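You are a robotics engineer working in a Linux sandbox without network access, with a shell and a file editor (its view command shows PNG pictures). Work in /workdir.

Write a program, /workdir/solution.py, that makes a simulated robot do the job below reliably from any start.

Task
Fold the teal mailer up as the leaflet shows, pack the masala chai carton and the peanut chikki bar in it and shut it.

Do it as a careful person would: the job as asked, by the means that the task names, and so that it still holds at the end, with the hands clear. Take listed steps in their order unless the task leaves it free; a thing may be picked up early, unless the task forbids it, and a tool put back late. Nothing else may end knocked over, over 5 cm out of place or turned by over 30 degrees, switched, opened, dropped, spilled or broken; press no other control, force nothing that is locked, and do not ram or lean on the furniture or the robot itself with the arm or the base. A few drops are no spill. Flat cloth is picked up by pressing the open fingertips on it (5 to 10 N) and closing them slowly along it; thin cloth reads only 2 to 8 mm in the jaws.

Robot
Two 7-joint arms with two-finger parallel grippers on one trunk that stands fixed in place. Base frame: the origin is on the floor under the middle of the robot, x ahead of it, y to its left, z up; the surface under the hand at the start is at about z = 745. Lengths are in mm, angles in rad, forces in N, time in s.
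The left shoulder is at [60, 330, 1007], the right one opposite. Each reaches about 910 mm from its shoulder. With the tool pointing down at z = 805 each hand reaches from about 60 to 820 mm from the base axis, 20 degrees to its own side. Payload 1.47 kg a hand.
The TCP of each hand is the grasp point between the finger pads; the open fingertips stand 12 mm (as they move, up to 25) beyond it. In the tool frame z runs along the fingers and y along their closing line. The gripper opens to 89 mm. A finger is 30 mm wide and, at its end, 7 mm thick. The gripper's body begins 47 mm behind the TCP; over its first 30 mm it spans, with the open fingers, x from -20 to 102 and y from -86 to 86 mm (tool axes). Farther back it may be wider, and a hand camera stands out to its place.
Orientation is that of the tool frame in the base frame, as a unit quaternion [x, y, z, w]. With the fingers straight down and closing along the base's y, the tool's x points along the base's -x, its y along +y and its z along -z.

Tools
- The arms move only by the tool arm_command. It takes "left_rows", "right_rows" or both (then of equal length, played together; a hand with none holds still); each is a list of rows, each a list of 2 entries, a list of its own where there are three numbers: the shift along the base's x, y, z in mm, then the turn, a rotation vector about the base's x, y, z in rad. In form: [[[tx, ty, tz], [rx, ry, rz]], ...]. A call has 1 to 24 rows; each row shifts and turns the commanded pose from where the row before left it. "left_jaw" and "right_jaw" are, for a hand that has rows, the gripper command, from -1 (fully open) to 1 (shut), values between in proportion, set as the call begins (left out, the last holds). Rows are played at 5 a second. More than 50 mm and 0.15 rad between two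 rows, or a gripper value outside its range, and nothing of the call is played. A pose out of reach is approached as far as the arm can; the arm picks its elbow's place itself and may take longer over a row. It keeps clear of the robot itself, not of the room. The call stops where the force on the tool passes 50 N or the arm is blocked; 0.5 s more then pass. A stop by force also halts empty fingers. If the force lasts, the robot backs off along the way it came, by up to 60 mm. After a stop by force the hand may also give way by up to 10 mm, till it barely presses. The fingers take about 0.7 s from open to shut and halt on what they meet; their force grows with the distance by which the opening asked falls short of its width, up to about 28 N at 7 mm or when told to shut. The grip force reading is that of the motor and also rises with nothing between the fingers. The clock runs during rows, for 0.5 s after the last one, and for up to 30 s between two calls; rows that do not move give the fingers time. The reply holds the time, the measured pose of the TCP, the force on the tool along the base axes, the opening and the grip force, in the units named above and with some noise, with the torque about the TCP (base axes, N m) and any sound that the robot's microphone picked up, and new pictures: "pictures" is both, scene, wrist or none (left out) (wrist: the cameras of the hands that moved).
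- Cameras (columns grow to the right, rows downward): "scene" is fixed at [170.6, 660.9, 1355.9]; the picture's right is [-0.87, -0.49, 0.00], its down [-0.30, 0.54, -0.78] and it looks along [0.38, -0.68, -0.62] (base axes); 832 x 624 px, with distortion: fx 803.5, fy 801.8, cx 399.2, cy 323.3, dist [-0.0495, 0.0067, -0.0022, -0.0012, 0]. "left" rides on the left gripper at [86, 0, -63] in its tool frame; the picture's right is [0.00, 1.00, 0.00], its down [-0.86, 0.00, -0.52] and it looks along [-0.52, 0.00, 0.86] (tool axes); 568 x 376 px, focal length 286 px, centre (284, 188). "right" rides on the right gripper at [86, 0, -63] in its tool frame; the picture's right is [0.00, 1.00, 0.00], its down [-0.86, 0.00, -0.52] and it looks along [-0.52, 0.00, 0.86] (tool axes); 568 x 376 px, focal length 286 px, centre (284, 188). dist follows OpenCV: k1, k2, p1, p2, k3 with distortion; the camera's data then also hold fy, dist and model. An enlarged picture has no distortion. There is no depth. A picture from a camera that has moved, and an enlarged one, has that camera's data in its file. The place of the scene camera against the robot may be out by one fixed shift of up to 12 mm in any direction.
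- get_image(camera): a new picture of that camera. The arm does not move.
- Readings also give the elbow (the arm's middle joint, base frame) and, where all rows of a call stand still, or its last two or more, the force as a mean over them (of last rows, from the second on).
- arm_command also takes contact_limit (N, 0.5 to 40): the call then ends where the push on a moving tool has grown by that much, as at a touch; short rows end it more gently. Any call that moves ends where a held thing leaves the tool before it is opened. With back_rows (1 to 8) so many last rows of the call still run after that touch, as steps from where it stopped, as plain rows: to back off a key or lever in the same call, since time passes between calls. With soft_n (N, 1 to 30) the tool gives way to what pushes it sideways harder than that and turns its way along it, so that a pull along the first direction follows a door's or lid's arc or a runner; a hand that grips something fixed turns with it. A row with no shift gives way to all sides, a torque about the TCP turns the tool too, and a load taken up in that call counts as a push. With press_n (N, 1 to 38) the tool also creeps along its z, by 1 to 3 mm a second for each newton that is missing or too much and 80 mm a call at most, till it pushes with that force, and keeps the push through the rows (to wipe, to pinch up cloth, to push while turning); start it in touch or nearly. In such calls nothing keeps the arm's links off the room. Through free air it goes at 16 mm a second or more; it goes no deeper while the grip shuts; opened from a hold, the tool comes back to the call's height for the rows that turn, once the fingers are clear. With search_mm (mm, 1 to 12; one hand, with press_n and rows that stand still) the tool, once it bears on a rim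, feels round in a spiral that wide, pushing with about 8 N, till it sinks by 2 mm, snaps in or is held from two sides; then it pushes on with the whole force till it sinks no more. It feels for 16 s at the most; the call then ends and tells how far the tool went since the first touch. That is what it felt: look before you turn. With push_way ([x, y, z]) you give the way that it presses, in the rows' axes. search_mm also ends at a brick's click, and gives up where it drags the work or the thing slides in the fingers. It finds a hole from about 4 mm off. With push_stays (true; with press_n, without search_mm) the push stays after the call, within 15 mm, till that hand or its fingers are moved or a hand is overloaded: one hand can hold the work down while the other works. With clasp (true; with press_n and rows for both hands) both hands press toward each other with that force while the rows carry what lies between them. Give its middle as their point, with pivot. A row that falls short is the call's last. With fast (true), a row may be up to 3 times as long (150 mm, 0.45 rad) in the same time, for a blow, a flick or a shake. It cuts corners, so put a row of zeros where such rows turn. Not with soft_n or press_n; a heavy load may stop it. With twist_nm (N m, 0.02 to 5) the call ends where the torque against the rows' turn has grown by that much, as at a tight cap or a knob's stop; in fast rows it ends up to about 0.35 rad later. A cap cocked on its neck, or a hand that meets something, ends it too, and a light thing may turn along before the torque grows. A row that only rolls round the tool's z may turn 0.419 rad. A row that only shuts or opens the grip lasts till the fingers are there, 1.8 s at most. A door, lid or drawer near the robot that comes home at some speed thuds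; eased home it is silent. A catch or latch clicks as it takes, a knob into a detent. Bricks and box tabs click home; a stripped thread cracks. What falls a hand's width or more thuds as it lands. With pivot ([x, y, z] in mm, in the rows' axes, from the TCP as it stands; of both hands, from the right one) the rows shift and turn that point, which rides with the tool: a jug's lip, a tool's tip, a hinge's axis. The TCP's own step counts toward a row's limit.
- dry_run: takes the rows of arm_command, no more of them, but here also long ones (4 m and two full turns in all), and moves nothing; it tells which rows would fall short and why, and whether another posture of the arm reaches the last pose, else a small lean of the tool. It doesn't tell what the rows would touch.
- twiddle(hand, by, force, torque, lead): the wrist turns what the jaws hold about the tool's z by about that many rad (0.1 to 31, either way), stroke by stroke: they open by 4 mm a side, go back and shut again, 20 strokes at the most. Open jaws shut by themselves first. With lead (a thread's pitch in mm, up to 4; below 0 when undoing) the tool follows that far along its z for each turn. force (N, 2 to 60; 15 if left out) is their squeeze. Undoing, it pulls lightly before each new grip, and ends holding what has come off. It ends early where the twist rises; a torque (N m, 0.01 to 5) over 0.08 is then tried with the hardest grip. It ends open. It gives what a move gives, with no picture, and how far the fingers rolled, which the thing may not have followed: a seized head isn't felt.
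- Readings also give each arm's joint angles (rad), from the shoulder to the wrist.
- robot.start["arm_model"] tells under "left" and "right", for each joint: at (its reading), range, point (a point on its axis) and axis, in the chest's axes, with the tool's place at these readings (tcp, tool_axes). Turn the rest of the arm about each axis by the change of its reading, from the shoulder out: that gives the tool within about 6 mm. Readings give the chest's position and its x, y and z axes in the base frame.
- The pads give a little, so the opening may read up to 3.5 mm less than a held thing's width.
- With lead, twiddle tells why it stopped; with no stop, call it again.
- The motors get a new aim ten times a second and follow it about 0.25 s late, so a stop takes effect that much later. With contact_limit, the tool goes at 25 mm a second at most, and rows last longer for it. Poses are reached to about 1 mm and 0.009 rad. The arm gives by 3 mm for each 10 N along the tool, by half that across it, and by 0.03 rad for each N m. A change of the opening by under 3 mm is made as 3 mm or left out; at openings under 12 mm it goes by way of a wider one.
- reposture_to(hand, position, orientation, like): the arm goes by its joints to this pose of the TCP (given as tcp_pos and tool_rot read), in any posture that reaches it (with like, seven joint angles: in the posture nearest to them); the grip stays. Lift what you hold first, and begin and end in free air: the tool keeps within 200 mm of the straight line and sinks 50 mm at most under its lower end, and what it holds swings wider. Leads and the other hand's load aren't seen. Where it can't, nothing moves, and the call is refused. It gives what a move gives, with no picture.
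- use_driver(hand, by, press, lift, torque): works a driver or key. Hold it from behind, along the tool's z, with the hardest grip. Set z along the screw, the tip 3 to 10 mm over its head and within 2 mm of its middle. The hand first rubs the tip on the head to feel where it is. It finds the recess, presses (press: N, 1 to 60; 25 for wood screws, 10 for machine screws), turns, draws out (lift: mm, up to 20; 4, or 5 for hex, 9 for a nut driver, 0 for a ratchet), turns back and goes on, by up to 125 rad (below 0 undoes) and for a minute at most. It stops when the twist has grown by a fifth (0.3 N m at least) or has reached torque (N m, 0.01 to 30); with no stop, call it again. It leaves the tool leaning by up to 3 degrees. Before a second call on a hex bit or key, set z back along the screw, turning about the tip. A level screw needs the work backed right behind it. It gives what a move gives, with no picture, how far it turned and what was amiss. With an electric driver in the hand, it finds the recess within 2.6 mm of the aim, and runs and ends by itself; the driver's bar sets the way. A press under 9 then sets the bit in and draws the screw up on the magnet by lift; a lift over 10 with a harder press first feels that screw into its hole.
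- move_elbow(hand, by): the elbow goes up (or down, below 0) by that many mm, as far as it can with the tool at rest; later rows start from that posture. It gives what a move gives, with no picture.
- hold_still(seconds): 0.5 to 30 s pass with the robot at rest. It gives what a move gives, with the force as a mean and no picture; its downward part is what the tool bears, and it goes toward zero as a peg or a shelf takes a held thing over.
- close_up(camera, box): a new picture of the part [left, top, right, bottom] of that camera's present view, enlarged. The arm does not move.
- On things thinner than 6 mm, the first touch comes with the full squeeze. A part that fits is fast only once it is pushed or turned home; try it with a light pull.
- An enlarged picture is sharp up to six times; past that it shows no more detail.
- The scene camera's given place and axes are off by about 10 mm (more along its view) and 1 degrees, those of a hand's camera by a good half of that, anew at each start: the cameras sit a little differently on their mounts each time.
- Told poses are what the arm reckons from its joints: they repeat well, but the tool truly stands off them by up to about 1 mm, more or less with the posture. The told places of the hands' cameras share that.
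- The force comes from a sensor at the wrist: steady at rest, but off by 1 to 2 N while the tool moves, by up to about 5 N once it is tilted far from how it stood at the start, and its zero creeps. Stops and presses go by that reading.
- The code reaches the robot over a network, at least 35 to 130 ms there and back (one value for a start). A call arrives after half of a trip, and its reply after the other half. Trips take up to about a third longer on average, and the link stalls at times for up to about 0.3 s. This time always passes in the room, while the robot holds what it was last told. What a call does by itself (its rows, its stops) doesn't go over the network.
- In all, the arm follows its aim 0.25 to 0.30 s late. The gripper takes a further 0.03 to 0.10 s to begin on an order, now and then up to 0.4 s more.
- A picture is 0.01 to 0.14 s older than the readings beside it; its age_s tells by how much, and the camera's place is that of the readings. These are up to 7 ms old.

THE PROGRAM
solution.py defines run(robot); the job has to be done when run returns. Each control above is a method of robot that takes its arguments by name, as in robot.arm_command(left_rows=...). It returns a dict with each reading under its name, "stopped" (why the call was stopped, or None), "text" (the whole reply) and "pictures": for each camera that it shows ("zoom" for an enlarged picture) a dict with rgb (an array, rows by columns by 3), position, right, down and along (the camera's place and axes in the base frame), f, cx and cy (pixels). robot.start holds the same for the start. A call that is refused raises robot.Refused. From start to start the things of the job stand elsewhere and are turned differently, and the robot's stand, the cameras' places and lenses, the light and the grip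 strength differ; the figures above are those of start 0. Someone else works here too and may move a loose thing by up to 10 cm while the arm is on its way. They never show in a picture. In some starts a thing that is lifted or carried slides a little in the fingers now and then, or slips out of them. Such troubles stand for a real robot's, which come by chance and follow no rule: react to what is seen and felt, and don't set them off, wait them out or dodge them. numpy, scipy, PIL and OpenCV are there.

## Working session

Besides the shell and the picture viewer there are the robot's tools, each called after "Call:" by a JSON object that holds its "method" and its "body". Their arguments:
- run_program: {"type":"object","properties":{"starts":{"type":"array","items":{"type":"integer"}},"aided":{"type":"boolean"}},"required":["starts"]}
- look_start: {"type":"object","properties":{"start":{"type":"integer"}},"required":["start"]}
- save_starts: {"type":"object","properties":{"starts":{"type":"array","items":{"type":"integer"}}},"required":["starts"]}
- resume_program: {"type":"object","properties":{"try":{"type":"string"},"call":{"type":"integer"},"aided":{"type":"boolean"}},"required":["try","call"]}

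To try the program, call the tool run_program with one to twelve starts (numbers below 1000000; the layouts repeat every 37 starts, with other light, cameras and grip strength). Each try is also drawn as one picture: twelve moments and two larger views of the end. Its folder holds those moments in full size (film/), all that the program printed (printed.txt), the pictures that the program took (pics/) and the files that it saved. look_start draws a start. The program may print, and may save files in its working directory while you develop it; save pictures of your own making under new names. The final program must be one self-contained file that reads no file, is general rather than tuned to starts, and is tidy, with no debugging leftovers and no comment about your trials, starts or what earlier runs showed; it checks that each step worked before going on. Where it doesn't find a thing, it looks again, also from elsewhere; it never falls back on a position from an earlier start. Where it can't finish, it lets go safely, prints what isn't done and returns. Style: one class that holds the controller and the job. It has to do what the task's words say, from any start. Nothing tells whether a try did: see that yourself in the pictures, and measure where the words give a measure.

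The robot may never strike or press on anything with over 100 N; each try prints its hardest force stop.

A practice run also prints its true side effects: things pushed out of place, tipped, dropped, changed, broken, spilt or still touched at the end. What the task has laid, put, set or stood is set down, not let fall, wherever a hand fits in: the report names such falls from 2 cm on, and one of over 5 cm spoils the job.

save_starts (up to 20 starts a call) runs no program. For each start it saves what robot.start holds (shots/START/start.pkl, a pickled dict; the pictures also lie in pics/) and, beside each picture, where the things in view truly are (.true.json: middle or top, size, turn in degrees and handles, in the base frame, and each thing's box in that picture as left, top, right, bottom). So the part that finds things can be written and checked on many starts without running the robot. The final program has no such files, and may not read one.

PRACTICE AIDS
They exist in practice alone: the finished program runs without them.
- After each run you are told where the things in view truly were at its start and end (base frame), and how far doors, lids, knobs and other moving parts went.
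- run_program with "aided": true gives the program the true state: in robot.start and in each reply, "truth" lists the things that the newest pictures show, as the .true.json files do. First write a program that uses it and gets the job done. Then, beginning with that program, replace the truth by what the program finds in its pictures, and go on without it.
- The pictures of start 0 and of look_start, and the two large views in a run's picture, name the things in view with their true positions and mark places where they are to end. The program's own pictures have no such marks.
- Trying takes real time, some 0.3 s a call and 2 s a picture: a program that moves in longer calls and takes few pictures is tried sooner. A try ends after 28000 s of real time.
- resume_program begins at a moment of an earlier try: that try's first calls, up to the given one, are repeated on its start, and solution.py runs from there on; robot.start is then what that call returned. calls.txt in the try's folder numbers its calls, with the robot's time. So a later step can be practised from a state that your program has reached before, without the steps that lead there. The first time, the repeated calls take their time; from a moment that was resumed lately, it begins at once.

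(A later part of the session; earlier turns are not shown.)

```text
truly, at the start (base frame, mm): teal mailer middle [548.0, 174.0, 746.0], turned -65.0 degrees; masala chai carton middle [781.0, 437.0, 755.0], turned -151.0 degrees; teal mailer inside top [552.0, 176.0, 748.0], turned -65.0 degrees; peanut chikki bar middle [543.0, -178.0, 753.0], turned 159.0 degrees; teal mailer right front ear middle [517.0, 33.0, 746.0], turned to -0.0 degrees (shut 90.0, open 0.0); teal mailer front wall middle [468.0, 138.0, 746.0], turned to 0.0 degrees (shut 90.0, open 0.0); teal mailer right outer wall middle [600.0, 60.0, 746.0], turned to -0.0 degrees (shut 90.0, open 0.0); teal mailer right wall top middle [615.0, 29.0, 746.0], turned to 0.0 degrees (shut 90.0, open 0.0); teal mailer right inner wall middle [629.0, -3.0, 746.0], turned to 0.0 degrees (shut 90.0, open 0.0); teal mailer left front ear middle [422.0, 243.0, 746.0], turned to -0.0 degrees (shut 90.0, open 0.0); teal mailer right back ear middle [675.0, 105.0, 746.0], turned to 0.0 degrees (shut 90.0, open 0.0)
truly, at the end (base frame, mm): teal mailer middle [518.0, 109.0, 746.0], turned -80.0 degrees; teal mailer left wall top middle [503.0, 198.0, 810.0], turned to 85.3 degrees (shut 90.0, open 0.0); teal mailer right wall top middle [533.0, 20.0, 810.0], turned to 85.6 degrees (shut 90.0, open 0.0); teal mailer left outer wall middle [503.0, 202.0, 778.0], turned to 89.6 degrees (shut 90.0, open 0.0); teal mailer left lid wing middle [506.0, 189.0, 784.0], turned to 94.4 degrees (shut 90.0, open 0.0); teal mailer left inner wall middle [504.0, 195.0, 779.0], turned to 94.1 degrees (shut 90.0, open 0.0); teal mailer right outer wall middle [534.0, 17.0, 778.0], turned to 89.6 degrees (shut 90.0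, open 0.0); teal mailer right lid wing middle [533.0, 32.0, 784.0], turned to 97.6 degrees (shut 90.0, open 0.0); teal mailer lid middle [519.0, 109.0, 807.0], turned to 91.4 degrees (shut 90.0, open 0.0); teal mailer back wall middle [573.0, 119.0, 778.0], turned to 90.9 degrees (shut 90.0, open 0.0); teal mailer tuck flap middle [465.0, 100.0, 777.0], turned to 88.1 degrees (shut 90.0, open 0.0); teal mailer front wall middle [462.0, 100.0, 778.0], turned to 89.4 degrees (shut 90.0, open 0.0); steel gathiya die middle [640.0, -349.0, 767.0], turned 8.0 degrees; die rest middle [686.0, -342.0, 755.0], turned -82.0 degrees; brass sev die middle [731.0, -336.0, 767.0], turned 8.0 degrees; press cap middle [583.0, -442.0, 793.0], turned 8.0 degrees
truly, parts that move: teal mailer right front ear turns from 90 (shut) to 0 (open) degrees: -0 at the start, -27.1 to 162.7 on the way, 89.5 at the end; teal mailer front wall turns from 90 (shut) to 0 (open) degrees: 0 at the start, 0 to 146.2 on the way, 89.4 at the end; teal mailer right outer wall turns from 90 (shut) to 0 (open) degrees: -0 at the start, -0.2 to 90.4 on the way, 89.6 at the end; teal mailer right wall top turns from 90 (shut) to 0 (open) degrees: 0 at the start, -0.3 to 99.3 on the way, 85.6 at the end; teal mailer right inner wall turns from 90 (shut) to 0 (open) degrees: 0 at the start, 0 to 108.9 on the way, 93.7 at the end; teal mailer left front ear turns from 90 (shut) to 0 (open) degrees: -0 at the start, -27.1 to 163.1 on the way, 89.5 at the end; teal mailer right back ear turns from 90 (shut) to 0 (open) degrees: 0 at the start, -51.2 to 161.5 on the way, 89.5 at the end; teal mailer left outer wall turns from 90 (shut) to 0 (open) degrees: -0 at the start, -0 to 90.4 on the way, 89.6 at the end
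The mailer is folded, packed and shut.

start 1021: the program ran to its end; ended at 594 s after 306 calls; force stops 0; side effects: none; picture: runs/082_start1021/film.png
truly, at the start (base frame, mm): teal mailer middle [504.0, 25.0, 746.0], turned -70.0 degrees; masala chai carton middle [403.0, 276.0, 755.0], turned -46.0 degrees; teal mailer inside top [508.0, 26.0, 748.0], turned -70.0 degrees; peanut chikki bar middle [577.0, -299.0, 753.0], turned 33.0 degrees; teal mailer left inner wall middle [438.0, 208.0, 746.0], turned to 0.0 degrees (shut 90.0, open 0.0); teal mailer left wall top middle [450.0, 175.0, 746.0], turned to 0.0 degrees (shut 90.0, open 0.0); teal mailer left outer wall middle [462.0, 143.0, 746.0], turned to -0.0 degrees (shut 90.0, open 0.0); teal mailer left back ear middle [547.0, 163.0, 746.0], turned to 0.0 degrees (shut 90.0, open 0.0); teal mailer right front ear middle [462.0, -113.0, 746.0], turned to -0.0 degrees (shut 90.0, open 0.0); teal mailer right inner wall middle [570.0, -158.0, 746.0], turned to 0.0 degrees (shut 90.0, open 0.0); teal mailer right wall top middle [559.0, -125.0, 746.0], turned to 0.0 degrees (shut 90.0, open 0.0); teal mailer left front ear middle [384.0, 104.0, 746.0], turned to -0.0 degrees (shut 90.0, open 0.0); teal mailer right outer wall middle [547.0, -93.0, 746.0], turned to -0.0 degrees (shut 90.0, open 0.0); teal mailer left lid wing middle [633.0, 183.0, 746.0], turned to 0.0 degrees (shut 90.0, open 0.0); teal mailer front wall middle [422.0, -5.0, 746.0], turned to 0.0 degrees (shut 90.0, open 0.0); teal mailer back wall middle [587.0, 55.0, 746.0], turned to -0.0 degrees (shut 90.0, open 0.0)
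truly, at the end (base frame, mm): teal mailer middle [492.0, 2.0, 746.0], turned -77.0 degrees; teal mailer left wall top middle [471.0, 90.0, 810.0], turned to 84.9 degrees (shut 90.0, open 0.0); teal mailer right wall top middle [512.0, -86.0, 810.0], turned to 84.0 degrees (shut 90.0, open 0.0); teal mailer left lid wing middle [474.0, 81.0, 784.0], turned to 93.1 degrees (shut 90.0, open 0.0); teal mailer left outer wall middle [470.0, 93.0, 778.0], turned to 89.6 degrees (shut 90.0, open 0.0); teal mailer right outer wall middle [513.0, -89.0, 778.0], turned to 89.6 degrees (shut 90.0, open 0.0); teal mailer right lid wing middle [511.0, -74.0, 784.0], turned to 99.5 degrees (shut 90.0, open 0.0); teal mailer left inner wall middle [472.0, 86.0, 779.0], turned to 94.4 degrees (shut 90.0, open 0.0); teal mailer right inner wall middle [512.0, -82.0, 779.0], turned to 95.3 degrees (shut 90.0, open 0.0); teal mailer lid middle [492.0, 2.0, 807.0], turned to 91.5 degrees (shut 90.0, open 0.0); teal mailer back wall middle [546.0, 15.0, 778.0], turned to 90.9 degrees (shut 90.0, open 0.0); teal mailer tuck flap middle [439.0, -10.0, 777.0], turned to 88.1 degrees (shut 90.0, open 0.0); teal mailer front wall middle [436.0, -11.0, 778.0], turned to 89.5 degrees (shut 90.0, open 0.0); steel gathiya die middle [559.0, -492.0, 767.0], turned 9.0 degrees; die rest middle [604.0, -484.0, 755.0], turned -81.0 degrees
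truly, parts that move: teal mailer left inner wall turns from 90 (shut) to 0 (open) degrees: 0 at the start, 0 to 110 on the way, 94.4 at the end; teal mailer left wall top turns from 90 (shut) to 0 (open) degrees: 0 at the start, 0 to 99.3 on the way, 84.9 at the end; teal mailer left outer wall turns from 90 (shut) to 0 (open) degrees: -0 at the start, -0 to 90.4 on the way, 89.6 at the end; teal mailer left back ear turns from 90 (shut) to 0 (open) degrees: 0 at the start, -41.4 to 162.2 on the way, 89.5 at the end; teal mailer right front ear turns from 90 (shut) to 0 (open) degrees: -0 at the start, -27.3 to 161.4 on the way, 89.5 at the end; teal mailer right inner wall turns from 90 (shut) to 0 (open) degrees: 0 at the start, 0 to 109 on the way, 95.3 at the end; teal mailer right wall top turns from 90 (shut) to 0 (open) degrees: 0 at the start, -0.3 to 99.2 on the way, 84 at the end; teal mailer left front ear turns from 90 (shut) to 0 (open) degrees: -0 at the start, -27.3 to 162.8 on the way, 89.5 at the end
The mailer is folded, packed and shut.

start 1022: the program ran to its end; ended at 605 s after 318 calls; force stops 0; side effects: none; picture: runs/082_start1022/film.png
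truly, at the start (base frame, mm): teal mailer middle [534.0, 1.0, 746.0], turned -83.0 degrees; masala chai carton middle [489.0, 298.0, 755.0], turned 132.0 degrees; teal mailer inside top [538.0, 2.0, 748.0], turned -83.0 degrees; peanut chikki bar middle [522.0, -315.0, 753.0], turned 162.0 degrees; teal mailer left front ear middle [435.0, 105.0, 746.0], turned to -0.0 degrees (shut 90.0, open 0.0); teal mailer left wall top middle [516.0, 160.0, 746.0], turned to 0.0 degrees (shut 90.0, open 0.0); teal mailer left outer wall middle [520.0, 125.0, 746.0], turned to -0.0 degrees (shut 90.0, open 0.0); teal mailer left inner wall middle [512.0, 194.0, 746.0], turned to 0.0 degrees (shut 90.0, open 0.0); teal mailer front wall middle [447.0, -9.0, 746.0], turned to 0.0 degrees (shut 90.0, open 0.0); teal mailer right front ear middle [461.0, -123.0, 746.0], turned to -0.0 degrees (shut 90.0, open 0.0); teal mailer left back ear middle [607.0, 125.0, 746.0], turned to 0.0 degrees (shut 90.0, open 0.0); teal mailer right inner wall middle [556.0, -192.0, 746.0], turned to 0.0 degrees (shut 90.0, open 0.0); teal mailer right wall top middle [552.0, -158.0, 746.0], turned to 0.0 degrees (shut 90.0, open 0.0); teal mailer right outer wall middle [548.0, -123.0, 746.0], turned to -0.0 degrees (shut 90.0, open 0.0); teal mailer back wall middle [622.0, 11.0, 746.0], turned to -0.0 degrees (shut 90.0, open 0.0); teal mailer left lid wing middle [696.0, 126.0, 746.0], turned to 0.0 degrees (shut 90.0, open 0.0)
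truly, at the end (base frame, mm): teal mailer right wall top middle [493.0, -91.0, 810.0], turned to 85.6 degrees (shut 90.0, open 0.0); teal mailer left wall top middle [491.0, 89.0, 810.0], turned to 86.7 degrees (shut 90.0, open 0.0); teal mailer right outer wall middle [493.0, -95.0, 778.0], turned to 89.6 degrees (shut 90.0, open 0.0); teal mailer right lid wing middle [494.0, -82.0, 784.0], turned to 93.9 degrees (shut 90.0, open 0.0); teal mailer right inner wall middle [493.0, -87.0, 779.0], turned to 93.7 degrees (shut 90.0, open 0.0); teal mailer left outer wall middle [491.0, 92.0, 778.0], turned to 89.6 degrees (shut 90.0, open 0.0); teal mailer left lid wing middle [492.0, 79.0, 784.0], turned to 95.1 degrees (shut 90.0, open 0.0); teal mailer left inner wall middle [491.0, 85.0, 779.0], turned to 92.6 degrees (shut 90.0, open 0.0); teal mailer lid middle [493.0, -1.0, 807.0], turned to 91.4 degrees (shut 90.0, open 0.0); teal mailer back wall middle [548.0, 0.0, 778.0], turned to 90.9 degrees (shut 90.0, open 0.0); teal mailer tuck flap middle [438.0, -2.0, 777.0], turned to 88.1 degrees (shut 90.0, open 0.0); teal mailer front wall middle [435.0, -2.0, 778.0], turned to 89.4 degrees (shut 90.0, open 0.0); steel gathiya die middle [540.0, -490.0, 767.0], turned 0.0 degrees; die rest middle [586.0, -491.0, 755.0], turned -90.0 degrees; brass sev die middle [632.0, -491.0, 767.0], turned 0.0 degrees; press cap middle [471.0, -575.0, 793.0], turned 0.0 degrees
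truly, parts that move: teal mailer left front ear turns from 90 (shut) to 0 (open) degrees: -0 at the start, -25.4 to 163.1 on the way, 89.5 at the end; teal mailer left wall top turns from 90 (shut) to 0 (open) degrees: 0 at the start, -0.3 to 99.3 on the way, 86.7 at the end; teal mailer left outer wall turns from 90 (shut) to 0 (open) degrees: -0 at the start, -0 to 90.4 on the way, 89.6 at the end; teal mailer left inner wall turns from 90 (shut) to 0 (open) degrees: 0 at the start, 0 to 109.1 on the way, 92.6 at the end; teal mailer front wall turns from 90 (shut) to 0 (open) degrees: 0 at the start, 0 to 145.7 on the way, 89.4 at the end; teal mailer right front ear turns from 90 (shut) to 0 (open) degrees: -0 at the start, -25.4 to 161.9 on the way, 89.5 at the end; teal mailer left back ear turns from 90 (shut) to 0 (open) degrees: 0 at the start, -45.2 to 159.6 on the way, 89.5 at the end; teal mailer right inner wall turns from 90 (shut) to 0 (open) degrees: 0 at the start, 0 to 108.6 on the way, 93.7 at the end
The mailer is folded, packed and shut.

start 1023: the program ran to its end; ended at 642 s after 356 calls; force stops 0; side effects: none; picture: runs/082_start1023/film.png
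truly, at the start (base frame, mm): teal mailer middle [439.0, 132.0, 746.0], turned -61.0 degrees; masala chai carton middle [487.0, 424.0, 755.0], turned 78.0 degrees; teal mailer inside top [443.0, 134.0, 748.0], turned -61.0 degrees; peanut chikki bar middle [690.0, -132.0, 753.0], turned -96.0 degrees; press cap middle [444.0, -491.0, 793.0], turned 5.0 degrees; teal mailer left back ear middle [460.0, 275.0, 746.0], turned to 0.0 degrees (shut 90.0, open 0.0); teal mailer left lid wing middle [541.0, 309.0, 746.0], turned to 0.0 degrees (shut 90.0, open 0.0); teal mailer left inner wall middle [345.0, 302.0, 746.0], turned to 0.0 degrees (shut 90.0, open 0.0); teal mailer left wall top middle [362.0, 272.0, 746.0], turned to 0.0 degrees (shut 90.0, open 0.0); teal mailer left outer wall middle [379.0, 242.0, 746.0], turned to -0.0 degrees (shut 90.0, open 0.0); press piston middle [478.0, -583.0, 760.0], turned 5.0 degrees; steel gathiya die middle [505.0, -400.0, 767.0], turned 5.0 degrees; teal mailer lid middle [592.0, 217.0, 746.0], turned to -0.0 degrees (shut 90.0, open 0.0); teal mailer back wall middle [516.0, 175.0, 746.0], turned to -0.0 degrees (shut 90.0, open 0.0); gram flour dough middle [508.0, -691.0, 781.0], turned 5.0 degrees; die rest middle [550.0, -395.0, 755.0], turned -85.0 degrees
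truly, at the end (base frame, mm): teal mailer left wall top middle [446.0, 125.0, 810.0], turned to 85.3 degrees (shut 90.0, open 0.0); teal mailer right wall top middle [464.0, -55.0, 810.0], turned to 85.2 degrees (shut 90.0, open 0.0); teal mailer left outer wall middle [446.0, 128.0, 778.0], turned to 89.6 degrees (shut 90.0, open 0.0); teal mailer left lid wing middle [449.0, 115.0, 784.0], turned to 94.5 degrees (shut 90.0, open 0.0); teal mailer left inner wall middle [447.0, 121.0, 779.0], turned to 94.0 degrees (shut 90.0, open 0.0); teal mailer right outer wall middle [465.0, -58.0, 778.0], turned to 89.6 degrees (shut 90.0, open 0.0); teal mailer right lid wing middle [464.0, -43.0, 784.0], turned to 97.0 degrees (shut 90.0, open 0.0); teal mailer lid middle [456.0, 35.0, 807.0], turned to 91.4 degrees (shut 90.0, open 0.0); teal mailer back wall middle [511.0, 41.0, 778.0], turned to 90.9 degrees (shut 90.0, open 0.0); teal mailer tuck flap middle [402.0, 30.0, 777.0], turned to 88.1 degrees (shut 90.0, open 0.0); teal mailer front wall middle [399.0, 30.0, 778.0], turned to 89.4 degrees (shut 90.0, open 0.0); brass sev die middle [596.0, -391.0, 767.0], turned 5.0 degrees; die rest middle [550.0, -395.0, 755.0], turned -85.0 degrees; press cap middle [444.0, -491.0, 793.0], turned 5.0 degrees
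truly, parts that move: teal mailer left back ear turns from 90 (shut) to 0 (open) degrees: 0 at the start, -47 to 161.8 on the way, 89.5 at the end; teal mailer left lid wing turns from 90 (shut) to 0 (open) degrees: 0 at the start, 0 to 163.6 on the way, 94.5 at the end; teal mailer left inner wall turns from 90 (shut) to 0 (open) degrees: 0 at the start, 0 to 109 on the way, 94 at the end; teal mailer left wall top turns from 90 (shut) to 0 (open) degrees: 0 at the start, 0 to 99.2 on the way, 85.3 at the end; teal mailer left outer wall turns from 90 (shut) to 0 (open) degrees: -0 at the start, -0 to 90.4 on the way, 89.6 at the end; teal mailer lid turns from 90 (shut) to 0 (open) degrees: -0 at the start, -7 to 91.5 on the way, 91.4 at the end; teal mailer back wall turns from 90 (shut) to 0 (open) degrees: -0 at the start, -0 to 153.1 on the way, 90.9 at the end; teal mailer front wall turns from 90 (shut) to 0 (open) degrees: 0 at the start, 0 to 145.8 on the way, 89.4 at the end
Trouble in packing the peanut chikki bar: the peanut chikki bar slipped out of the fingers.
Trouble in packing the peanut chikki bar: the fingers did not get round the peanut chikki bar.
Trouble in packing the peanut chikki bar: the fingers did not get round the peanut chikki bar.
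The mailer is folded, packed and shut.
```

```bash
cd /workdir && ls && wc -l src/*.py && cat src/1head.py src/2motion.py
```

```text
build.py
e1.py
e2.py
e3.py
e4.py
e5.py
e6.py
e7.py
e8.py
e9.py
ed.py
geo.py
good_080.py
inside.py
last.sh
layouts.pkl
lg.sh
lib.py
lib0.py
lib1.py
mk.sh
mock.py
mont.py
mv.sh
o0
o1
pics
rect.py
rp.py
runs
shots
solution.py
src
src_060
src_068
src_074
src_080
src_082
start0
steps.py
sv.py
t0.py
t1.py
t10.py
t11.py
t12.py
t13.py
t14.py
t2.py
t20.py
t21.py
t22.py
t3.py
t4.py
t5.py
t6.py
t7.py
t8.py
t9.py
top.py
v
x.py
x1.py
x2.py
x_leaf.py
x_put.py
  207 src/1head.py
  148 src/2motion.py
  191 src/3vision.py
   86 src/4things.py
  125 src/5arrange.py
  387 src/6fold.py
  154 src/7pack.py
   71 src/8job.py
   76 src/9dev.py
 1445 total
"""Fold a roll-end tuck-top mailer, pack two things in it and shut it.

One hand holds the card while the other folds it. A hand is named by its sign g
(+1 right, -1 left). Waypoints are written for the right hand in the mailer's frame
(origin under the middle of its floor, X to the right, Y toward the lid) and are
mirrored for the left one. A hand's pose is [x, y, z, azimuth of its camera, lean
toward x, lean toward y]. Lengths are in mm, angles in degrees, forces in N.
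"""
import re

import cv2
import numpy as np
from scipy.ndimage import distance_transform_edt
from scipy.optimize import minimize
from scipy.spatial.transform import Rotation

HAND = {1: "right", -1: "left"}
TABLE_Z = 745.0
FULL_OPEN = 88.9
ARM_LENGTH, WRIST_OFFSET, HAND_LENGTH = 625, 76, 260  # shoulder to wrist, on to the tool's axis, on to the TCP
UP = np.array([0.0, 0.0, 1.0])
STILL = (np.zeros(3), np.zeros(3))

# Spots on the shut fingertips (tool x, y): away from the camera, toward it, outer face.
HEEL, TOE, PAD = (-14.7, 0), (14.7, 0), (0, 4)

# Where a hand presses the mailer to the table: place, play, azimuth, outward lean, fingertip spot, force.
HOLDS = {
    "blank": ((30, 30, 3), 14, 90, 33, PAD, 20),
    "back wall": ((70, 88, 3), 12, 90, 33, PAD, 22),
    "side wall": ((162, 10, 3), 20, 90, 33, PAD, 30),
    "floor": ((38, -9, 3), 12, 0, 26, TOE, 28),
    "rim": ((87, -20, 68), 10, 0, 15, HEEL, 22),
}

# Width, length and height of what is packed, and its place along the mailer's X.
GOODS = {"masala chai carton": ((50, 80, 20), -24), "peanut chikki bar": ((42, 80, 17), 35)}

HALF_CARD = 1.4
BLANK_MIDDLE = 60j
EASY_PLACE = 480 + 0j
FINGER_CREEP = 0.12  # share of its way by which a finger that drags card creeps over it
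FLAP_LEAN = 55
TABLE_CELL = 2.5
TABLE_GRID = np.arange(100, 1150, TABLE_CELL)[:, None] + 1j * np.arange(-750, 750, TABLE_CELL)


def mirrored(half):
    return half + [(-x, y) for x, y in half[::-1]]


def blank_panels():
    """Each panel of the flat blank: its parent, a point and the axis of its crease, its outline."""
    ear = [(90, 59.5), (141.5, 59.5), (141.5, 101), (117, 115), (90, 117.5)]
    panels = {
        "floor": (None, None, None, mirrored([(93.4, -56.5), (93.4, 56.5)])),
        "front": ("floor", (0, -56.5), (-1, 0), mirrored([(90, -56.5), (90, -119.5), (11, -119.5), (6, -110)])),
        "back": ("floor", (0, 56.5), (1, 0), mirrored([(90, 56.5), (90, 119.8)])),
        "lid": ("back", (0, 119.8), (1, 0), mirrored([(82.3, 119.8), (82.3, 229.4)])),
        "flap": ("lid", (0, 229.4), (1, 0),
                 mirrored([(76.5, 229.4), (76.5, 265), (73.8, 275), (66.5, 282.3), (56.5, 285)])),
    }
    for g in HAND:
        sided = {
            "front ear": ("front", 90, [(x, -y) for x, y in ear]),
            "back ear": ("back", 90, ear),
            "outer": ("floor", 93.4, [(93.4, -56.5), (156.3, -56.5), (156.3, 56.5), (93.4, 56.5)]),
            "top": (("outer", g), 156.3, [(156.3, -53), (163.1, -53), (163.1, 53), (156.3, 53)]),
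            "inner": (("top", g), 163.1, [(163.1, -52.5), (223.5, -50.5), (223.5, 50.5), (163.1, 52.5)]),
            "wing": ("lid", 82.3, [(82.3, 122.5), (92, 123.3), (102, 130), (112, 138), (124, 151),
                                   (135.5, 169.5), (135.5, 203.5), (82.3, 222.5)]),
        }
        for name, (parent, crease, outline) in sided.items():
            panels[name, g] = (parent, (g * crease, 0), (0, -g), [(g * x, y) for x, y in outline])
    return panels


PANELS = blank_panels()


def vec(*values):
    return np.array(values, float)


def sind(a):
    return np.sin(np.radians(a))


def cosd(a):
    return np.cos(np.radians(a))


def cis(a):
    return np.exp(1j * np.radians(a))


def wrap(a):
    return (a + 180) % 360 - 180


def turn(x, y, z):
    """Rotation matrix of a rotation vector in degrees."""
    return cv2.Rodrigues(np.radians(vec(x, y, z)))[0]


def raised(places, z):
    """Points in space from places in the plane, given as complex numbers."""
    return np.stack(np.broadcast_arrays(np.real(places), np.imag(places), z), -1)


def tool_axes(azimuth, lean_x, lean_y):
    return turn(-lean_y, lean_x, 0) @ turn(0, 0, azimuth) @ np.diag([1.0, -1, -1])


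def tool_angles(axes, near):
    """Azimuth and lean of a tool with these axes; of all equal azimuths the one next to near."""
    up = -axes[:, 2]
    slant = np.hypot(*up[:2])
    lean = up[:2] / max(slant, 1e-9) * np.degrees(np.arctan2(slant, up[2]))
    x = turn(-lean[1], lean[0], 0).T @ axes[:, 0]
    return np.r_[near + wrap(np.degrees(np.arctan2(x[1], x[0])) - near), lean]


def tip_length(opening):
    """How far the fingertips stand beyond the TCP; the fingers swing on links of 55 mm."""
    return np.sqrt(55 ** 2 - (opening / 2 - 9) ** 2) - 29.9


def on_wall(end, angle, up, x):
    """Point on the outside of the front (end -1) or back (end +1) wall."""
    return vec(x, end * (56.5 + up * cosd(angle) + HALF_CARD * sind(angle)),
               HALF_CARD + up * sind(angle) - HALF_CARD * cosd(angle))


def on_lid(lid, along, flap=0, beyond=0, off=HALF_CARD):
    """Y and z of a point on the outside of the lid or, beyond its end, of the tuck flap."""
    return vec(56.5 - along * sind(lid) - beyond * sind(lid + flap) + off * cosd(lid + flap),
               64.7 + along * cosd(lid) + beyond * cosd(lid + flap) + off * sind(lid + flap))


def on_flap(lid, flap, beyond, off=HALF_CARD):
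    return on_lid(lid, 109.6, flap, beyond, off)


def footprint(name, spot):
    """The corners of one of the goods that lies at x, y and turn."""
    width, length, _ = GOODS[name][0]
    return complex(*spot[:2]) + cis(spot[2]) * (vec(-1, 1, 1, -1) * width + 1j * vec(-1, -1, 1, 1) * length) / 2


def rim_points(outline, spacing):
    """Evenly spread points on an outline and their outward normals, as complex numbers."""
    corners = np.array([complex(*p) for p in outline])
    sides = np.roll(corners, -1) - corners
    outward = -1j * np.sign((corners.conj() * sides).imag.sum())
    points = []
    for corner, side in zip(corners, sides):
        count = max(1, round(abs(side) / spacing))
        points += [(corner + side * (i + 0.5) / count, outward * side / abs(side)) for i in range(count)]
    return np.array(points).T


def both_faces(places):
    return np.vstack([raised(places, 0), raised(places, 2 * HALF_CARD)])


def sample(image, pixels):
    """Values of an image at a table of pixels; zero outside it."""
    return cv2.remap(image, np.clip(pixels, -9, 9999).astype(np.float32), None, cv2.INTER_LINEAR)


def grid_pixels(places):
    cells = (places - TABLE_GRID[0, 0]) / TABLE_CELL
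    return np.stack([cells.imag, cells.real], -1)


def on_grid(image, places):
    """Values of a map of the table at these places."""
    return sample(image, grid_pixels(np.atleast_2d(places)))


RIMS = {name: rim_points(panel[3], 6) for name, panel in PANELS.items()}
CORNERS = {name: both_faces(np.array([complex(*p) for p in panel[3]])) for name, panel in PANELS.items()}


class MailerJob:
    """The controller and the job."""

    def __init__(self, robot):
        self.robot = robot
        self.reading = dict(robot.start)
        self.arm_model = robot.start["arm_model"]
        self.place = vec(0, 0, -90)  # x, y and turn of the mailer
        self.folds = {name: 0.0 for name in PANELS}
        self.tipped = False  # whether it lies on its back wall rather than on its floor
        self.mount = {g: np.zeros(6) for g in HAND}  # shift and turn of each camera on its mount
        self.opening = {g: self.read(g, "opening") for g in HAND}
        self.aim = {g: self.measured(g) for g in HAND}
        self.aim_unsure = {g: False for g in HAND}
        self.holds = {}  # for a hand that holds the mailer: "pinch" or one of HOLDS
        self.loads = {}  # for a hand that carries one of GOODS: its name
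        self.goods = {}  # where the things to pack were last seen
        self.edge = None  # a point on the table's near edge, and the heading into the table
        self.room = None  # map of how far it is to anything but bare table
        self.clicks = 0  # heard in the present step
        self.in_work = []  # the folds that the present step may change

    # ------------------------------------------------------------------ readings

    def note(self, reply):
        self.reading.update(reply)
        self.clicks += sum(line.count("click") for line in reply["text"].split("\n") if line.startswith("heard"))

    def read(self, g, name):
        return np.array(self.reading[f"{HAND[g]}_{name}"], float)

    def measured(self, g):
        """The hand's pose; its azimuth is counted on through the range of the last joint."""
        tcp, axes = self.read(g, "tcp_pos"), Rotation.from_quat(self.read(g, "tool_rot")).as_matrix()
        forearm = tcp - 200 * axes[:, 2] - self.read(g, "elbow")
        near = np.degrees(np.arctan2(forearm[1], forearm[0]) - g * self.read(g, "joint angles")[6])
        return np.r_[tcp, tool_angles(axes, near)]

    def on_hand(self, g, x=0, y=0, back=0):
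        """A point given in tool axes from between the fingertips, in the base frame."""
        pose = self.measured(g)
        return pose[:3] + tool_axes(*pose[3:]) @ vec(x, y, tip_length(max(0, self.read(g, "opening"))) - back)

    def tip(self, g, spot=(0, 0)):
        """Where a spot of the fingertips is, in the terms of that hand's waypoints."""
        return self.to_mailer(self.on_hand(g, spot[0], g * spot[1])) * (g, 1, 1)

    @staticmethod
    def require(condition, otherwise):
        if not condition:
            raise RuntimeError(otherwise)

    # ------------------------------------------------------------------ moving

    def pose(self, g, tip, azimuth, lean=(0, 0), spot=(0, 0), pitch=0, opening=None):
        """The pose for a waypoint; with pitch, the hand is then turned about the mailer's X."""
        heading = (azimuth if g > 0 else 180 - azimuth) + wrap(self.place[2] + 90) - 90
        axes = tool_axes(heading - self.place[2], g * lean[0], lean[1])
        axes = turn(0, 0, self.place[2]) @ turn(pitch, 0, 0) @ axes
        length = tip_length(self.opening[g] if opening is None else opening)
        tcp = self.to_base(vec(*tip) * (g, 1, 1)) - axes @ vec(spot[0], g * spot[1], length)
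        return np.r_[tcp, tool_angles(axes, heading)]

    def send(self, rows, jaws=None, **options):
        """One call of arm_command. Tells why it ended early, if that was a touch or a lost hold."""
        for g, opening in (jaws or {}).items():
            options[f"{HAND[g]}_jaw"] = float(np.clip(1 - 2 * opening / FULL_OPEN, -1, 1))
            self.opening[g] = opening
        for g, steps in rows.items():
            options[f"{HAND[g]}_rows"] = np.array(steps).tolist()
        self.note(self.robot.arm_command(**options))
        stopped, text = self.reading["stopped"], self.reading["text"]
        if stopped or "press_n" in options or "now the measured one" in text or "out of reach" in text:
            for g in rows:
                self.aim[g], self.aim_unsure[g] = self.measured(g), True
        self.require(not re.search("passed its limit|blocked", text), f"the arm was stopped ({stopped})")
        return stopped

    def move(self, paths, step=45, turn_step=8, dwell=0, carrying=False, **options):
        """Lead the hands through their lists of poses, in step with each other and on past a slight shortfall."""
        for g in paths:
            if self.aim_unsure[g] and (np.linalg.norm(self.read(g, "wrist_force")) < 2 or self.tip(g)[2] > 72):
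                self.aim[g], self.aim_unsure[g] = self.measured(g), False
        length = max(map(len, paths.values()))
        goals = [np.array([poses[min(i, len(poses) - 1)] for poses in paths.values()]) for i in range(length + dwell)]
        shortfalls = 0
        while goals:
            track = [np.array([self.aim[g] for g in paths])]
            for goal in goals:
                way = (goal - track[-1]).reshape(-1, 2, 3)
                count = (np.linalg.norm(way, axis=2) / (step, turn_step)).max()
                track += list(np.linspace(track[-1], goal, max(1, int(np.ceil(count - 1e-6))) + 1)[1:])
            part = np.array(track[:25])
            rows = {}
            for g, poses in zip(paths, part.swapaxes(0, 1)):
                rows[g] = [(b[:3] - a[:3], Rotation.from_matrix(tool_axes(*b[3:]) @ tool_axes(*a[3:]).T).as_rotvec())
                           for a, b in zip(poses, poses[1:])]
                self.aim[g] = poses[-1]
            stopped = self.send(rows, **options)
            if stopped and (carrying or "held thing" not in stopped):
                return stopped
            row = re.search(r"(?:stopped in|as the arm can:) row (\d+)", self.reading["text"])
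            goals = track[int(row[1]) + (not stopped):] if row else track[25:]
            if row and not stopped:
                shortfalls += 1
                miss = abs(track[int(row[1])] - [self.aim[g] for g in paths]).max()
                self.require(miss < 30 and shortfalls < 12, "the way is out of the arm's reach")
        return None

    def path(self, g, *waypoints, opening=None, **options):
        if opening is not None:
            options["jaws"] = {g: opening}
        return self.move({g: [self.pose(g, *point, opening=opening) for point in waypoints]}, **options)

    def shift(self, g, *offsets, **options):
        """Move by offsets in the base frame, each counted from the present aim."""
        return self.move({g: [self.aim[g] + np.r_[offset, 0, 0, 0] for offset in offsets]}, **options)

    def jaw(self, g, opening, rows=2):
        self.send({g: [STILL] * rows}, {g: opening})

    def press(self, g, newtons, rows, way=-UP, **options):
        self.send({g: [STILL] * rows}, press_n=newtons, push_way=(way / np.linalg.norm(way)).tolist(), **options)

    def kinematics(self, g, joints):
        """The TCP, the tool's axes and the Jacobian (turns weighed by 200 mm) at these joint angles."""
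        model = self.arm_model[HAND[g]]
        axes, origin, hinges = np.eye(3), np.zeros(3), []
        for point, axis, change in zip(model["point"], model["axis"], np.degrees(joints - model["at"])):
            point, axis = axes @ point + origin, axes @ axis
            hinges.append((point, axis))
            spin = turn(*axis * change)
            axes, origin = spin @ axes, spin @ (origin - point) + point
        tcp, (points, directions) = axes @ model["tcp"] + origin, np.swapaxes(hinges, 0, 1)
        jacobian = np.c_[np.cross(directions, tcp - points), 200 * directions].T
        return tcp + self.reading["chest position"], axes @ np.transpose(model["tool_axes"]), jacobian

    def shoulder(self, g):
        return complex(*self.arm_model[HAND[g]]["point"][0][:2])

    def overreach(self, g, pose):
        """By how much a pose lies farther out than the arm reaches with ease."""
        x, y, z = pose[:3] - HAND_LENGTH * tool_axes(*pose[3:])[:, 2]
        reach = WRIST_OFFSET + np.sqrt(ARM_LENGTH ** 2 - (z - self.reading["chest position"][2]) ** 2)
        return abs(complex(x, y) - self.shoulder(g)) - reach

    def within_reach(self, g, pose):
        outward = complex(*pose[:2]) - self.shoulder(g)
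        return pose - max(0, self.overreach(g, pose)) * vec(outward.real, outward.imag, 0, 0, 0, 0) / abs(outward)

    def repose(self, g, pose):
        """Go to a pose in free air, or as near as the arm reaches, with the elbow up."""
        pose = self.within_reach(g, pose)
        heading = np.angle(complex(*pose[:2]) - self.shoulder(g))
        joints = vec(g * heading, 0, 0, 1.7, 0, 1.4, g * (heading - np.radians(pose[3])))
        for _ in range(40):
            tcp, axes, jacobian = self.kinematics(g, joints)
            miss = np.r_[pose[:3] - tcp, 200 * Rotation.from_matrix(tool_axes(*pose[3:]) @ axes.T).as_rotvec()]
            jacobian[:, 2] = 0
            change = jacobian.T @ np.linalg.solve(jacobian @ jacobian.T + 25 * np.eye(6), miss)
            joints += change * 0.4 / max(0.4, abs(change).max())
        joints = np.clip(joints, *np.transpose(self.arm_model[HAND[g]]["range"]))
        orientation = Rotation.from_matrix(tool_axes(*pose[3:])).as_quat()
        try:
            self.note(self.robot.reposture_to(hand=HAND[g], position=pose[:3].tolist(),
                                              orientation=orientation.tolist(), like=joints.tolist()))
            self.aim[g], self.aim_unsure[g] = self.measured(g), True
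        except self.robot.Refused:
            self.move({g: [pose]})
```

```bash
cd /workdir && cat src/3vision.py src/4things.py
```

```text
    # ------------------------------------------------------------------ pictures

    def snap(self, g):
        """A picture from a hand's camera, with maps of what the robot hides, of what is teal and of cut card edges."""
        picture = self.robot.get_image(camera=HAND[g])["pictures"][HAND[g]]
        return self.view(g, picture)

    def view(self, g, picture):
        rgb = cv2.GaussianBlur(picture["rgb"].astype(np.float32), (0, 0), 0.8)
        view = dict(picture, g=g, rgb=rgb, axes=np.array([picture[k] for k in ("right", "down", "along")]))
        clear = self.clear_part(view)
        green = rgb[..., 1] - rgb[..., 0]
        teal = green > 0.13 * (rgb[..., 1] + rgb[..., 0]) + 4
        teal = cv2.morphologyEx(np.uint8(teal), cv2.MORPH_CLOSE, np.ones((7, 7)))
        brown = cv2.morphologyEx(rgb[..., 0], cv2.MORPH_TOPHAT, np.ones((9, 9))) / (rgb[..., 0] + 20)
        view.update(clear=clear, green=green, teal=np.where(teal, np.float32(1), -clear),
                    cut_edges=cv2.GaussianBlur(brown * teal * clear, (0, 0), 1.5))
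        return view

    def clear_part(self, view):
        """1 where the view is free, 0 on its hand's fingers and on the other hand and forearm."""
        g, clear = view["g"], np.ones(view["rgb"].shape[:2], np.float32)
        half = self.read(g, "opening") / 2
        finger, links = [(-2, -2), (6, -2), (14, 30), (14, 55), (-2, 55)], [(-2, 44), (26, 44), (45, 70), (-half, 70)]
        for side in (1, -1):
            for profile in (finger, links):
                part = [self.on_hand(g, x, side * (half + y), back) for x in (-17, 17) for y, back in profile]
                cv2.fillConvexPoly(clear, cv2.convexHull(np.int32(self.project(view, np.array(part)))), 0)
        half = self.read(-g, "opening") / 2
        balls = [(0, side * y, back, radius) for side in (1, -1)
                 for y, back, radius in ((half, 6, 18), (half + 4, 28, 22), (half + 14, 52, 28), (32, 85, 36))]
        balls += [(86, 0, 100, 32), (45, 0, 115, 30)] + [(0, 0, back, 52) for back in range(120, 300, 30)]
        balls = [(self.on_hand(-g, *ball[:3]), ball[3]) for ball in balls]
        balls += [(centre, 65) for centre in np.linspace(balls[-1][0], self.read(-g, "elbow"), 9)]
        beyond_mailer = np.linalg.norm((self.rim() - view["position"])[:, :2], axis=1).max()
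        for centre, radius in balls:
            ray = self.to_camera(view, centre)
            if -g in self.holds and np.linalg.norm((centre - view["position"])[:2]) > beyond_mailer:
                continue
            if ray[2] > max(radius, 0.5 * np.linalg.norm(ray)):
                size = view["f"] * radius * np.linalg.norm(ray) / ray[2] ** 2
                cv2.circle(clear, self.project(view, centre).astype(int).tolist(), int(size), 0, -1)
        return clear

    def to_camera(self, view, points):
        mount = self.mount[view["g"]]
        return ((points - view["position"]) @ view["axes"].T - mount[:3]) @ turn(*mount[3:])

    def project(self, view, points):
        rays = self.to_camera(view, points)
        return view["f"] * rays[..., :2] / np.maximum(rays[..., 2:], 5) + [view["cx"] - 0.5, view["cy"] - 0.5]

    def from_above(self, view, image, grid, height=0):
        """An image of a view, laid on a level grid of places at that height over the table."""
        return sample(image, self.project(view, raised(grid, TABLE_Z + height)))

    # ------------------------------------------------------------------ seeing the mailer

    def to_base(self, points):
        return np.asarray(points, float) @ turn(0, 0, self.place[2]).T + vec(*self.place[:2], TABLE_Z)

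    def to_mailer(self, points):
        return (points - vec(*self.place[:2], TABLE_Z)) @ turn(0, 0, self.place[2])

    def folded(self, points):
        """Where points of the flat blank's panels are now, in the base frame."""
        axes, hinge = turn(0, 0, self.place[2]) @ turn(-self.folds["back"] * self.tipped, 0, 0), vec(0, 56.5, HALF_CARD)
        frames = {"floor": (axes, self.to_base(hinge) - axes @ hinge)}
        for name, (parent, crease, axis, _) in PANELS.items():
            if parent:
                axes, origin = frames[parent]
                bent = axes @ turn(axis[0] * self.folds[name], axis[1] * self.folds[name], 0)
                frames[name] = bent, origin + (axes - bent) @ vec(*crease, HALF_CARD)
        return [points[name] @ axes.T + origin for name, (axes, origin) in frames.items()]

    def rim(self, margin=0):
        return np.vstack(self.folded({name: both_faces(p + margin * n) for name, (p, n) in RIMS.items()}))

    def silhouette(self, view):
        mask = np.zeros(view["teal"].shape, np.float32)
        for corners in self.folded(CORNERS):
            for face in np.split(self.project(view, corners), 2):
                cv2.fillPoly(mask, [np.round(8 * face).astype(np.int32)], 1, shift=3)
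        return mask

    def match_edges(self, view, reach):
        """Rim points on the expected silhouette, their normals in the picture and where the teal
        really ends along these; then how many points were looked for."""
        pixels = self.project(view, self.rim())
        ahead = self.folded({name: both_faces(p + 1j * n) for name, (p, n) in RIMS.items()})
        normals = (self.project(view, np.vstack(ahead)) - pixels) @ [[0, 1], [-1, 0]]
        normals /= np.linalg.norm(normals, axis=1, keepdims=True) + 1e-9

        def across(image, steps):
            return sample(image, pixels[:, None] + np.asarray(steps)[:, None] * normals[:, None])

        sides = across(self.silhouette(view), [-5, -3, -1.4, 1.4, 3, 5])
        behind, before = sides[:, :3].max(1) > 0.4, sides[:, 3:].max(1) > 0.4
        normals[before] *= -1
        sought = (behind != before) & (across(view["clear"], [-4, 4]).min(1) > 0.99)
        steps = np.arange(-reach - 3, reach + 4)
        teal, green = across(view["teal"], steps), across(view["green"], steps)
        ends = (teal[:, 1:-5] > 0.5) & (teal[:, 5:-1] < -0.9)
        drop = green[:, :-2] - green[:, 2:]
        strength = ends * drop[:, 2:-2] / (1 + (steps[3:-3] / reach) ** 2)
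        found = np.flatnonzero(sought & (strength.max(1) > 0))
        window = strength[found].argmax(1)[:, None] + np.arange(5)
        weights = np.maximum(drop[found[:, None], window], 0) ** 2
        offsets = (weights * steps[window + 1]).sum(1) / weights.sum(1)
        return found, normals[found], (pixels * normals).sum(1)[found] + offsets, sought.sum()

    def fit(self, views, calibrate=False):
        """Fit the mailer's place and folds (and the cameras' mounts) to its outline in the views.
        Tells whether the outline was found and fixes the place."""
        names = [name for name in PANELS if self.folds[name]]
        slack = [5 if name in ("front", "back", "lid", "flap") or name[0] == "wing" else 3 for name in names]
        slack = np.r_[30, 30, 10, slack, [5, 5, 5, 0.6, 0.6, 0.6] * 2 * calibrate]
        prior = np.r_[self.place, [self.folds[name] for name in names], self.mount[1], self.mount[-1]]

        def misses(change, matches):
            state = prior.copy()
            state[:len(slack)] += change * slack
            self.place, self.mount = state[:3], {1: state[-12:-6], -1: state[-6:]}
            self.folds.update(zip(names, state[3:]))
            rim = self.rim()
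            return np.concatenate([(self.project(view, rim[found]) * normals).sum(1) - ends
                                   for view, (found, normals, ends, _) in zip(views, matches)])

        change, unit = np.zeros(len(slack)), np.eye(len(slack))
        for reach in (24, 16, 10, 6, 4, 3):
            matches = [self.match_edges(view, reach) for view in views]
            miss = misses(change, matches)
            slopes = np.array([misses(change + 1e-3 * e, matches) - miss for e in unit]).T / 1e-3
            step = np.zeros(len(slack))
            for _ in range(5):
                weights = 0.25 / (1 + ((miss + slopes @ step) / (reach / 4)) ** 2)
                information = slopes.T * weights @ slopes + unit
                step = -np.linalg.solve(information, slopes.T @ (weights * miss) + change)
            change += step
            miss = misses(change, matches)
        agreement = (abs(miss) < 1.5).sum() / max(60, sum(match[3] for match in matches))
        doubt = (np.sqrt(np.diag(np.linalg.inv(information))) * slack)[:3]
        self.agreement, self.doubt = agreement, doubt  #DEV
        return agreement > 0.6 and doubt.max() < 1.5

    def search(self, views, turns):
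        """Set the mailer's place to where on the table, at one of these turns, most of it is teal."""
        cell, border, layer = 5, 60, 15
        grid = np.arange(0, 1150, cell)[:, None] + 1j * np.arange(-800, 800, cell)
        points = self.to_mailer(self.rim(-4))[::3]
        levels = np.round(points[:, 2] / layer).astype(int)
        teal = {level: sum(self.from_above(view, view["teal"], grid, level * layer) for view in views)
                for level in set(levels)}
        inner = grid[border:-border, border:-border]
        best = -np.inf
        for angle in turns:
            cells = np.round(points @ turn(0, 0, angle).T / cell).astype(int) + border
            score = sum(teal[level][i:i + inner.shape[0], j:j + inner.shape[1]]
                        for level, (i, j, _) in zip(levels, cells))
            if score.max() > best:
                best, spot = score.max(), inner.flat[score.argmax()]
                self.place = vec(spot.real, spot.imag, angle)

    def overlap(self, views):
        """Teal pixels less other pixels within the expected silhouettes."""
        return sum((self.silhouette(view) * view["teal"]).sum() for view in views)

    def settle(self, views, guesses):
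        """Set the mailer's place to the one with most overlap that is reached from these guesses."""
        def loss(place):
            self.place = place
            return -self.overlap(views)

        simplex = np.vstack([np.zeros(3), np.diag([40, 40, 15])])
        self.place = min((minimize(loss, guess, method="Nelder-Mead", options={"initial_simplex": guess + simplex,
                                                                               "maxfev": 90})
                          for guess in guesses), key=lambda result: result.fun).x

    def scan_fold(self, views, name):
        """Set a fold to the angle that explains the views best; in doubt it stays as expected."""
        expected, scores = self.folds[name], {}
        middles = {panel: raised(points, HALF_CARD) for panel, (points, _) in RIMS.items()}
        for angle in [expected, *range(-15, 130, 3)]:
            self.folds[name] = angle
            rim = self.folded(middles)[list(PANELS).index(name)]
            scores[angle] = self.overlap(views) - 4 * min(abs(angle - expected), 25)
            if name[0].endswith("ear"):
                scores[angle] += 150 * sum(sample(view["cut_edges"], self.project(view, rim)[None]).sum()
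                                           for view in views)
        self.folds[name] = max(scores, key=scores.get)

    # ------------------------------------------------------------------ seeing the table and the goods

    def map_table(self, views):
        """Find the table's near edge, and how far each place is from anything that is not bare table."""
        centre = self.blank_middle()
        votes, rise = np.zeros((2, *TABLE_GRID.shape), np.float32)
        for view in views:
            rgb = cv2.blur(self.from_above(view, view["rgb"], TABLE_GRID), (3, 3))
            teal = self.from_above(view, view["teal"], TABLE_GRID)
            seen = cv2.erode(np.uint8(teal < -0.99), np.ones((7, 7))) > 0
            near = seen & (abs(TABLE_GRID - centre) < 260) & (TABLE_GRID.real > centre.real - 120)
            rise += seen * np.clip(np.gradient(rgb[..., 0] - rgb[..., 2], axis=0), -8, 8)
            if near.sum() > 2000:
                light = rgb.sum(2) + 1
                tint = rgb / light[..., None]
                alike = np.linalg.norm(tint - np.median(tint[near], 0), axis=2) < 0.022
                votes += seen * np.where(alike & (light > 0.65 * np.median(light[near])), 1, -0.8)
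        along = np.arange(-350, 350, 10)
        angles, offsets = (a.ravel() for a in np.meshgrid(np.arange(-40, 40, 0.5), np.arange(-380, -90, 1.5)))
        lines = centre + cis(angles)[:, None] * (offsets[:, None] + 1j * along)
        best = on_grid(rise, lines).sum(1).argmax()
        self.edge = centre + cis(angles[best]) * offsets[best], angles[best]
        covered = np.zeros(TABLE_GRID.shape, np.uint8)
        for corners in self.folded(CORNERS):
            cv2.fillConvexPoly(covered, cv2.convexHull(np.int32(grid_pixels(corners @ [1, 1j, 0]))), 1)
        bare = (votes > 0) | (cv2.dilate(covered, np.ones((9, 9))) > 0) | (self.inside_edge(TABLE_GRID) < 12)
        bare = cv2.morphologyEx(np.uint8(bare), cv2.MORPH_CLOSE, np.ones((9, 9)))
        for name, spot in self.goods.items():
            cv2.fillConvexPoly(bare, np.int32(grid_pixels(footprint(name, spot)).round()), 0)
        self.room = np.float32(TABLE_CELL * (distance_transform_edt(bare) - distance_transform_edt(1 - bare)))

    def inside_edge(self, places):
        point, angle = self.edge
        return ((places - point) / cis(angle)).real

    @staticmethod
    def colour_blobs(view, name, vivid):
        """Convex outlines of the patches that have this thing's colour, red or yellow, at least so vividly."""
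        red, green, blue = np.moveaxis(view["rgb"], 2, 0)
        if name == "masala chai carton":
            mask = (red > (1 + 0.45 * vivid) * green + 8) & (green - blue < 0.3 * (red - blue))
        else:
            mask = (red > (1.3 + 0.8 * vivid) * blue + 8) & (green - blue > 0.4 * (red - blue)) & (red > 1.05 * green)
        mask = cv2.morphologyEx(np.uint8(mask), cv2.MORPH_CLOSE, np.ones((9, 9)))
        hulls = []
        for outline in cv2.findContours(mask, cv2.RETR_EXTERNAL, cv2.CHAIN_APPROX_SIMPLE)[0]:
            if cv2.contourArea(outline) > 150:
                patch = cv2.fillPoly(np.zeros_like(mask), [outline], 1)
                body = cv2.dilate(cv2.erode(patch, np.ones((7, 7))), np.ones((13, 13))) & patch
                if body.sum() > 150:
                    hulls.append(np.float32(cv2.convexHull(cv2.findNonZero(body))[:, 0]))
        return hulls

    def find_thing(self, views, name, rest=0):
        """Middle and turn (of the short side) of a thing lying flat at that height, or None."""
        height = GOODS[name][0][2]

        def misfit(spot, view, blob):
            corners = raised(footprint(name, spot), TABLE_Z + rest + vec([0], [height]))
            hull = cv2.convexHull(np.float32(self.project(view, corners.reshape(8, 3))))[:, 0]
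            both = cv2.contourArea(cv2.convexHull(np.vstack([hull, blob])))
            return 2 - (cv2.contourArea(hull) + cv2.contourArea(blob)) / both

        def labelled(spot, view):
            face = complex(*spot[:2]) + cis(spot[2]) * (vec([-12], [0], [12]) + 1j * vec(-34, 34, -8, 0, 8))
            red, _, blue = self.from_above(view, view["rgb"], face, rest + height).mean(0).T
            pale = blue / (red + 1)
            return pale[2:].mean() > pale[:2].max() + 0.06

        blobs = [(view, blob) for view in views for vivid in (0.4, 1, 1.7)
                 for blob in self.colour_blobs(view, name, vivid)]
        best, most = None, 0.005
        self.fits = []  #DEV
        for view, blob in blobs:
            ray = np.r_[(blob.mean(0) - [view["cx"], view["cy"]]) / view["f"], 1] @ view["axes"]
            x, y, _ = view["position"] + ray * (TABLE_Z + rest + height - view["position"][2]) / min(ray[2], -0.2)
            first = min((vec(x, y, a) for a in range(0, 180, 15)), key=lambda spot: misfit(spot, view, blob))
            if misfit(first, view, blob) < 0.7:
                simplex = first + np.vstack([np.zeros(3), 6 * np.eye(3)])
                spot = minimize(misfit, first, (view, blob), "Nelder-Mead", options={"initial_simplex": simplex}).x
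                support = sum(max(0, 0.3 - misfit(spot, *pair)) ** 3 for pair in blobs)
                support *= 1 if labelled(spot, view) else 0.15
                self.fits = sorted(self.fits + [[round(support ** (1 / 3), 2), *np.round(spot).tolist()]])[::-1][:3]  #DEV
                if support > most:
                    best, most = spot, support
        return best
```

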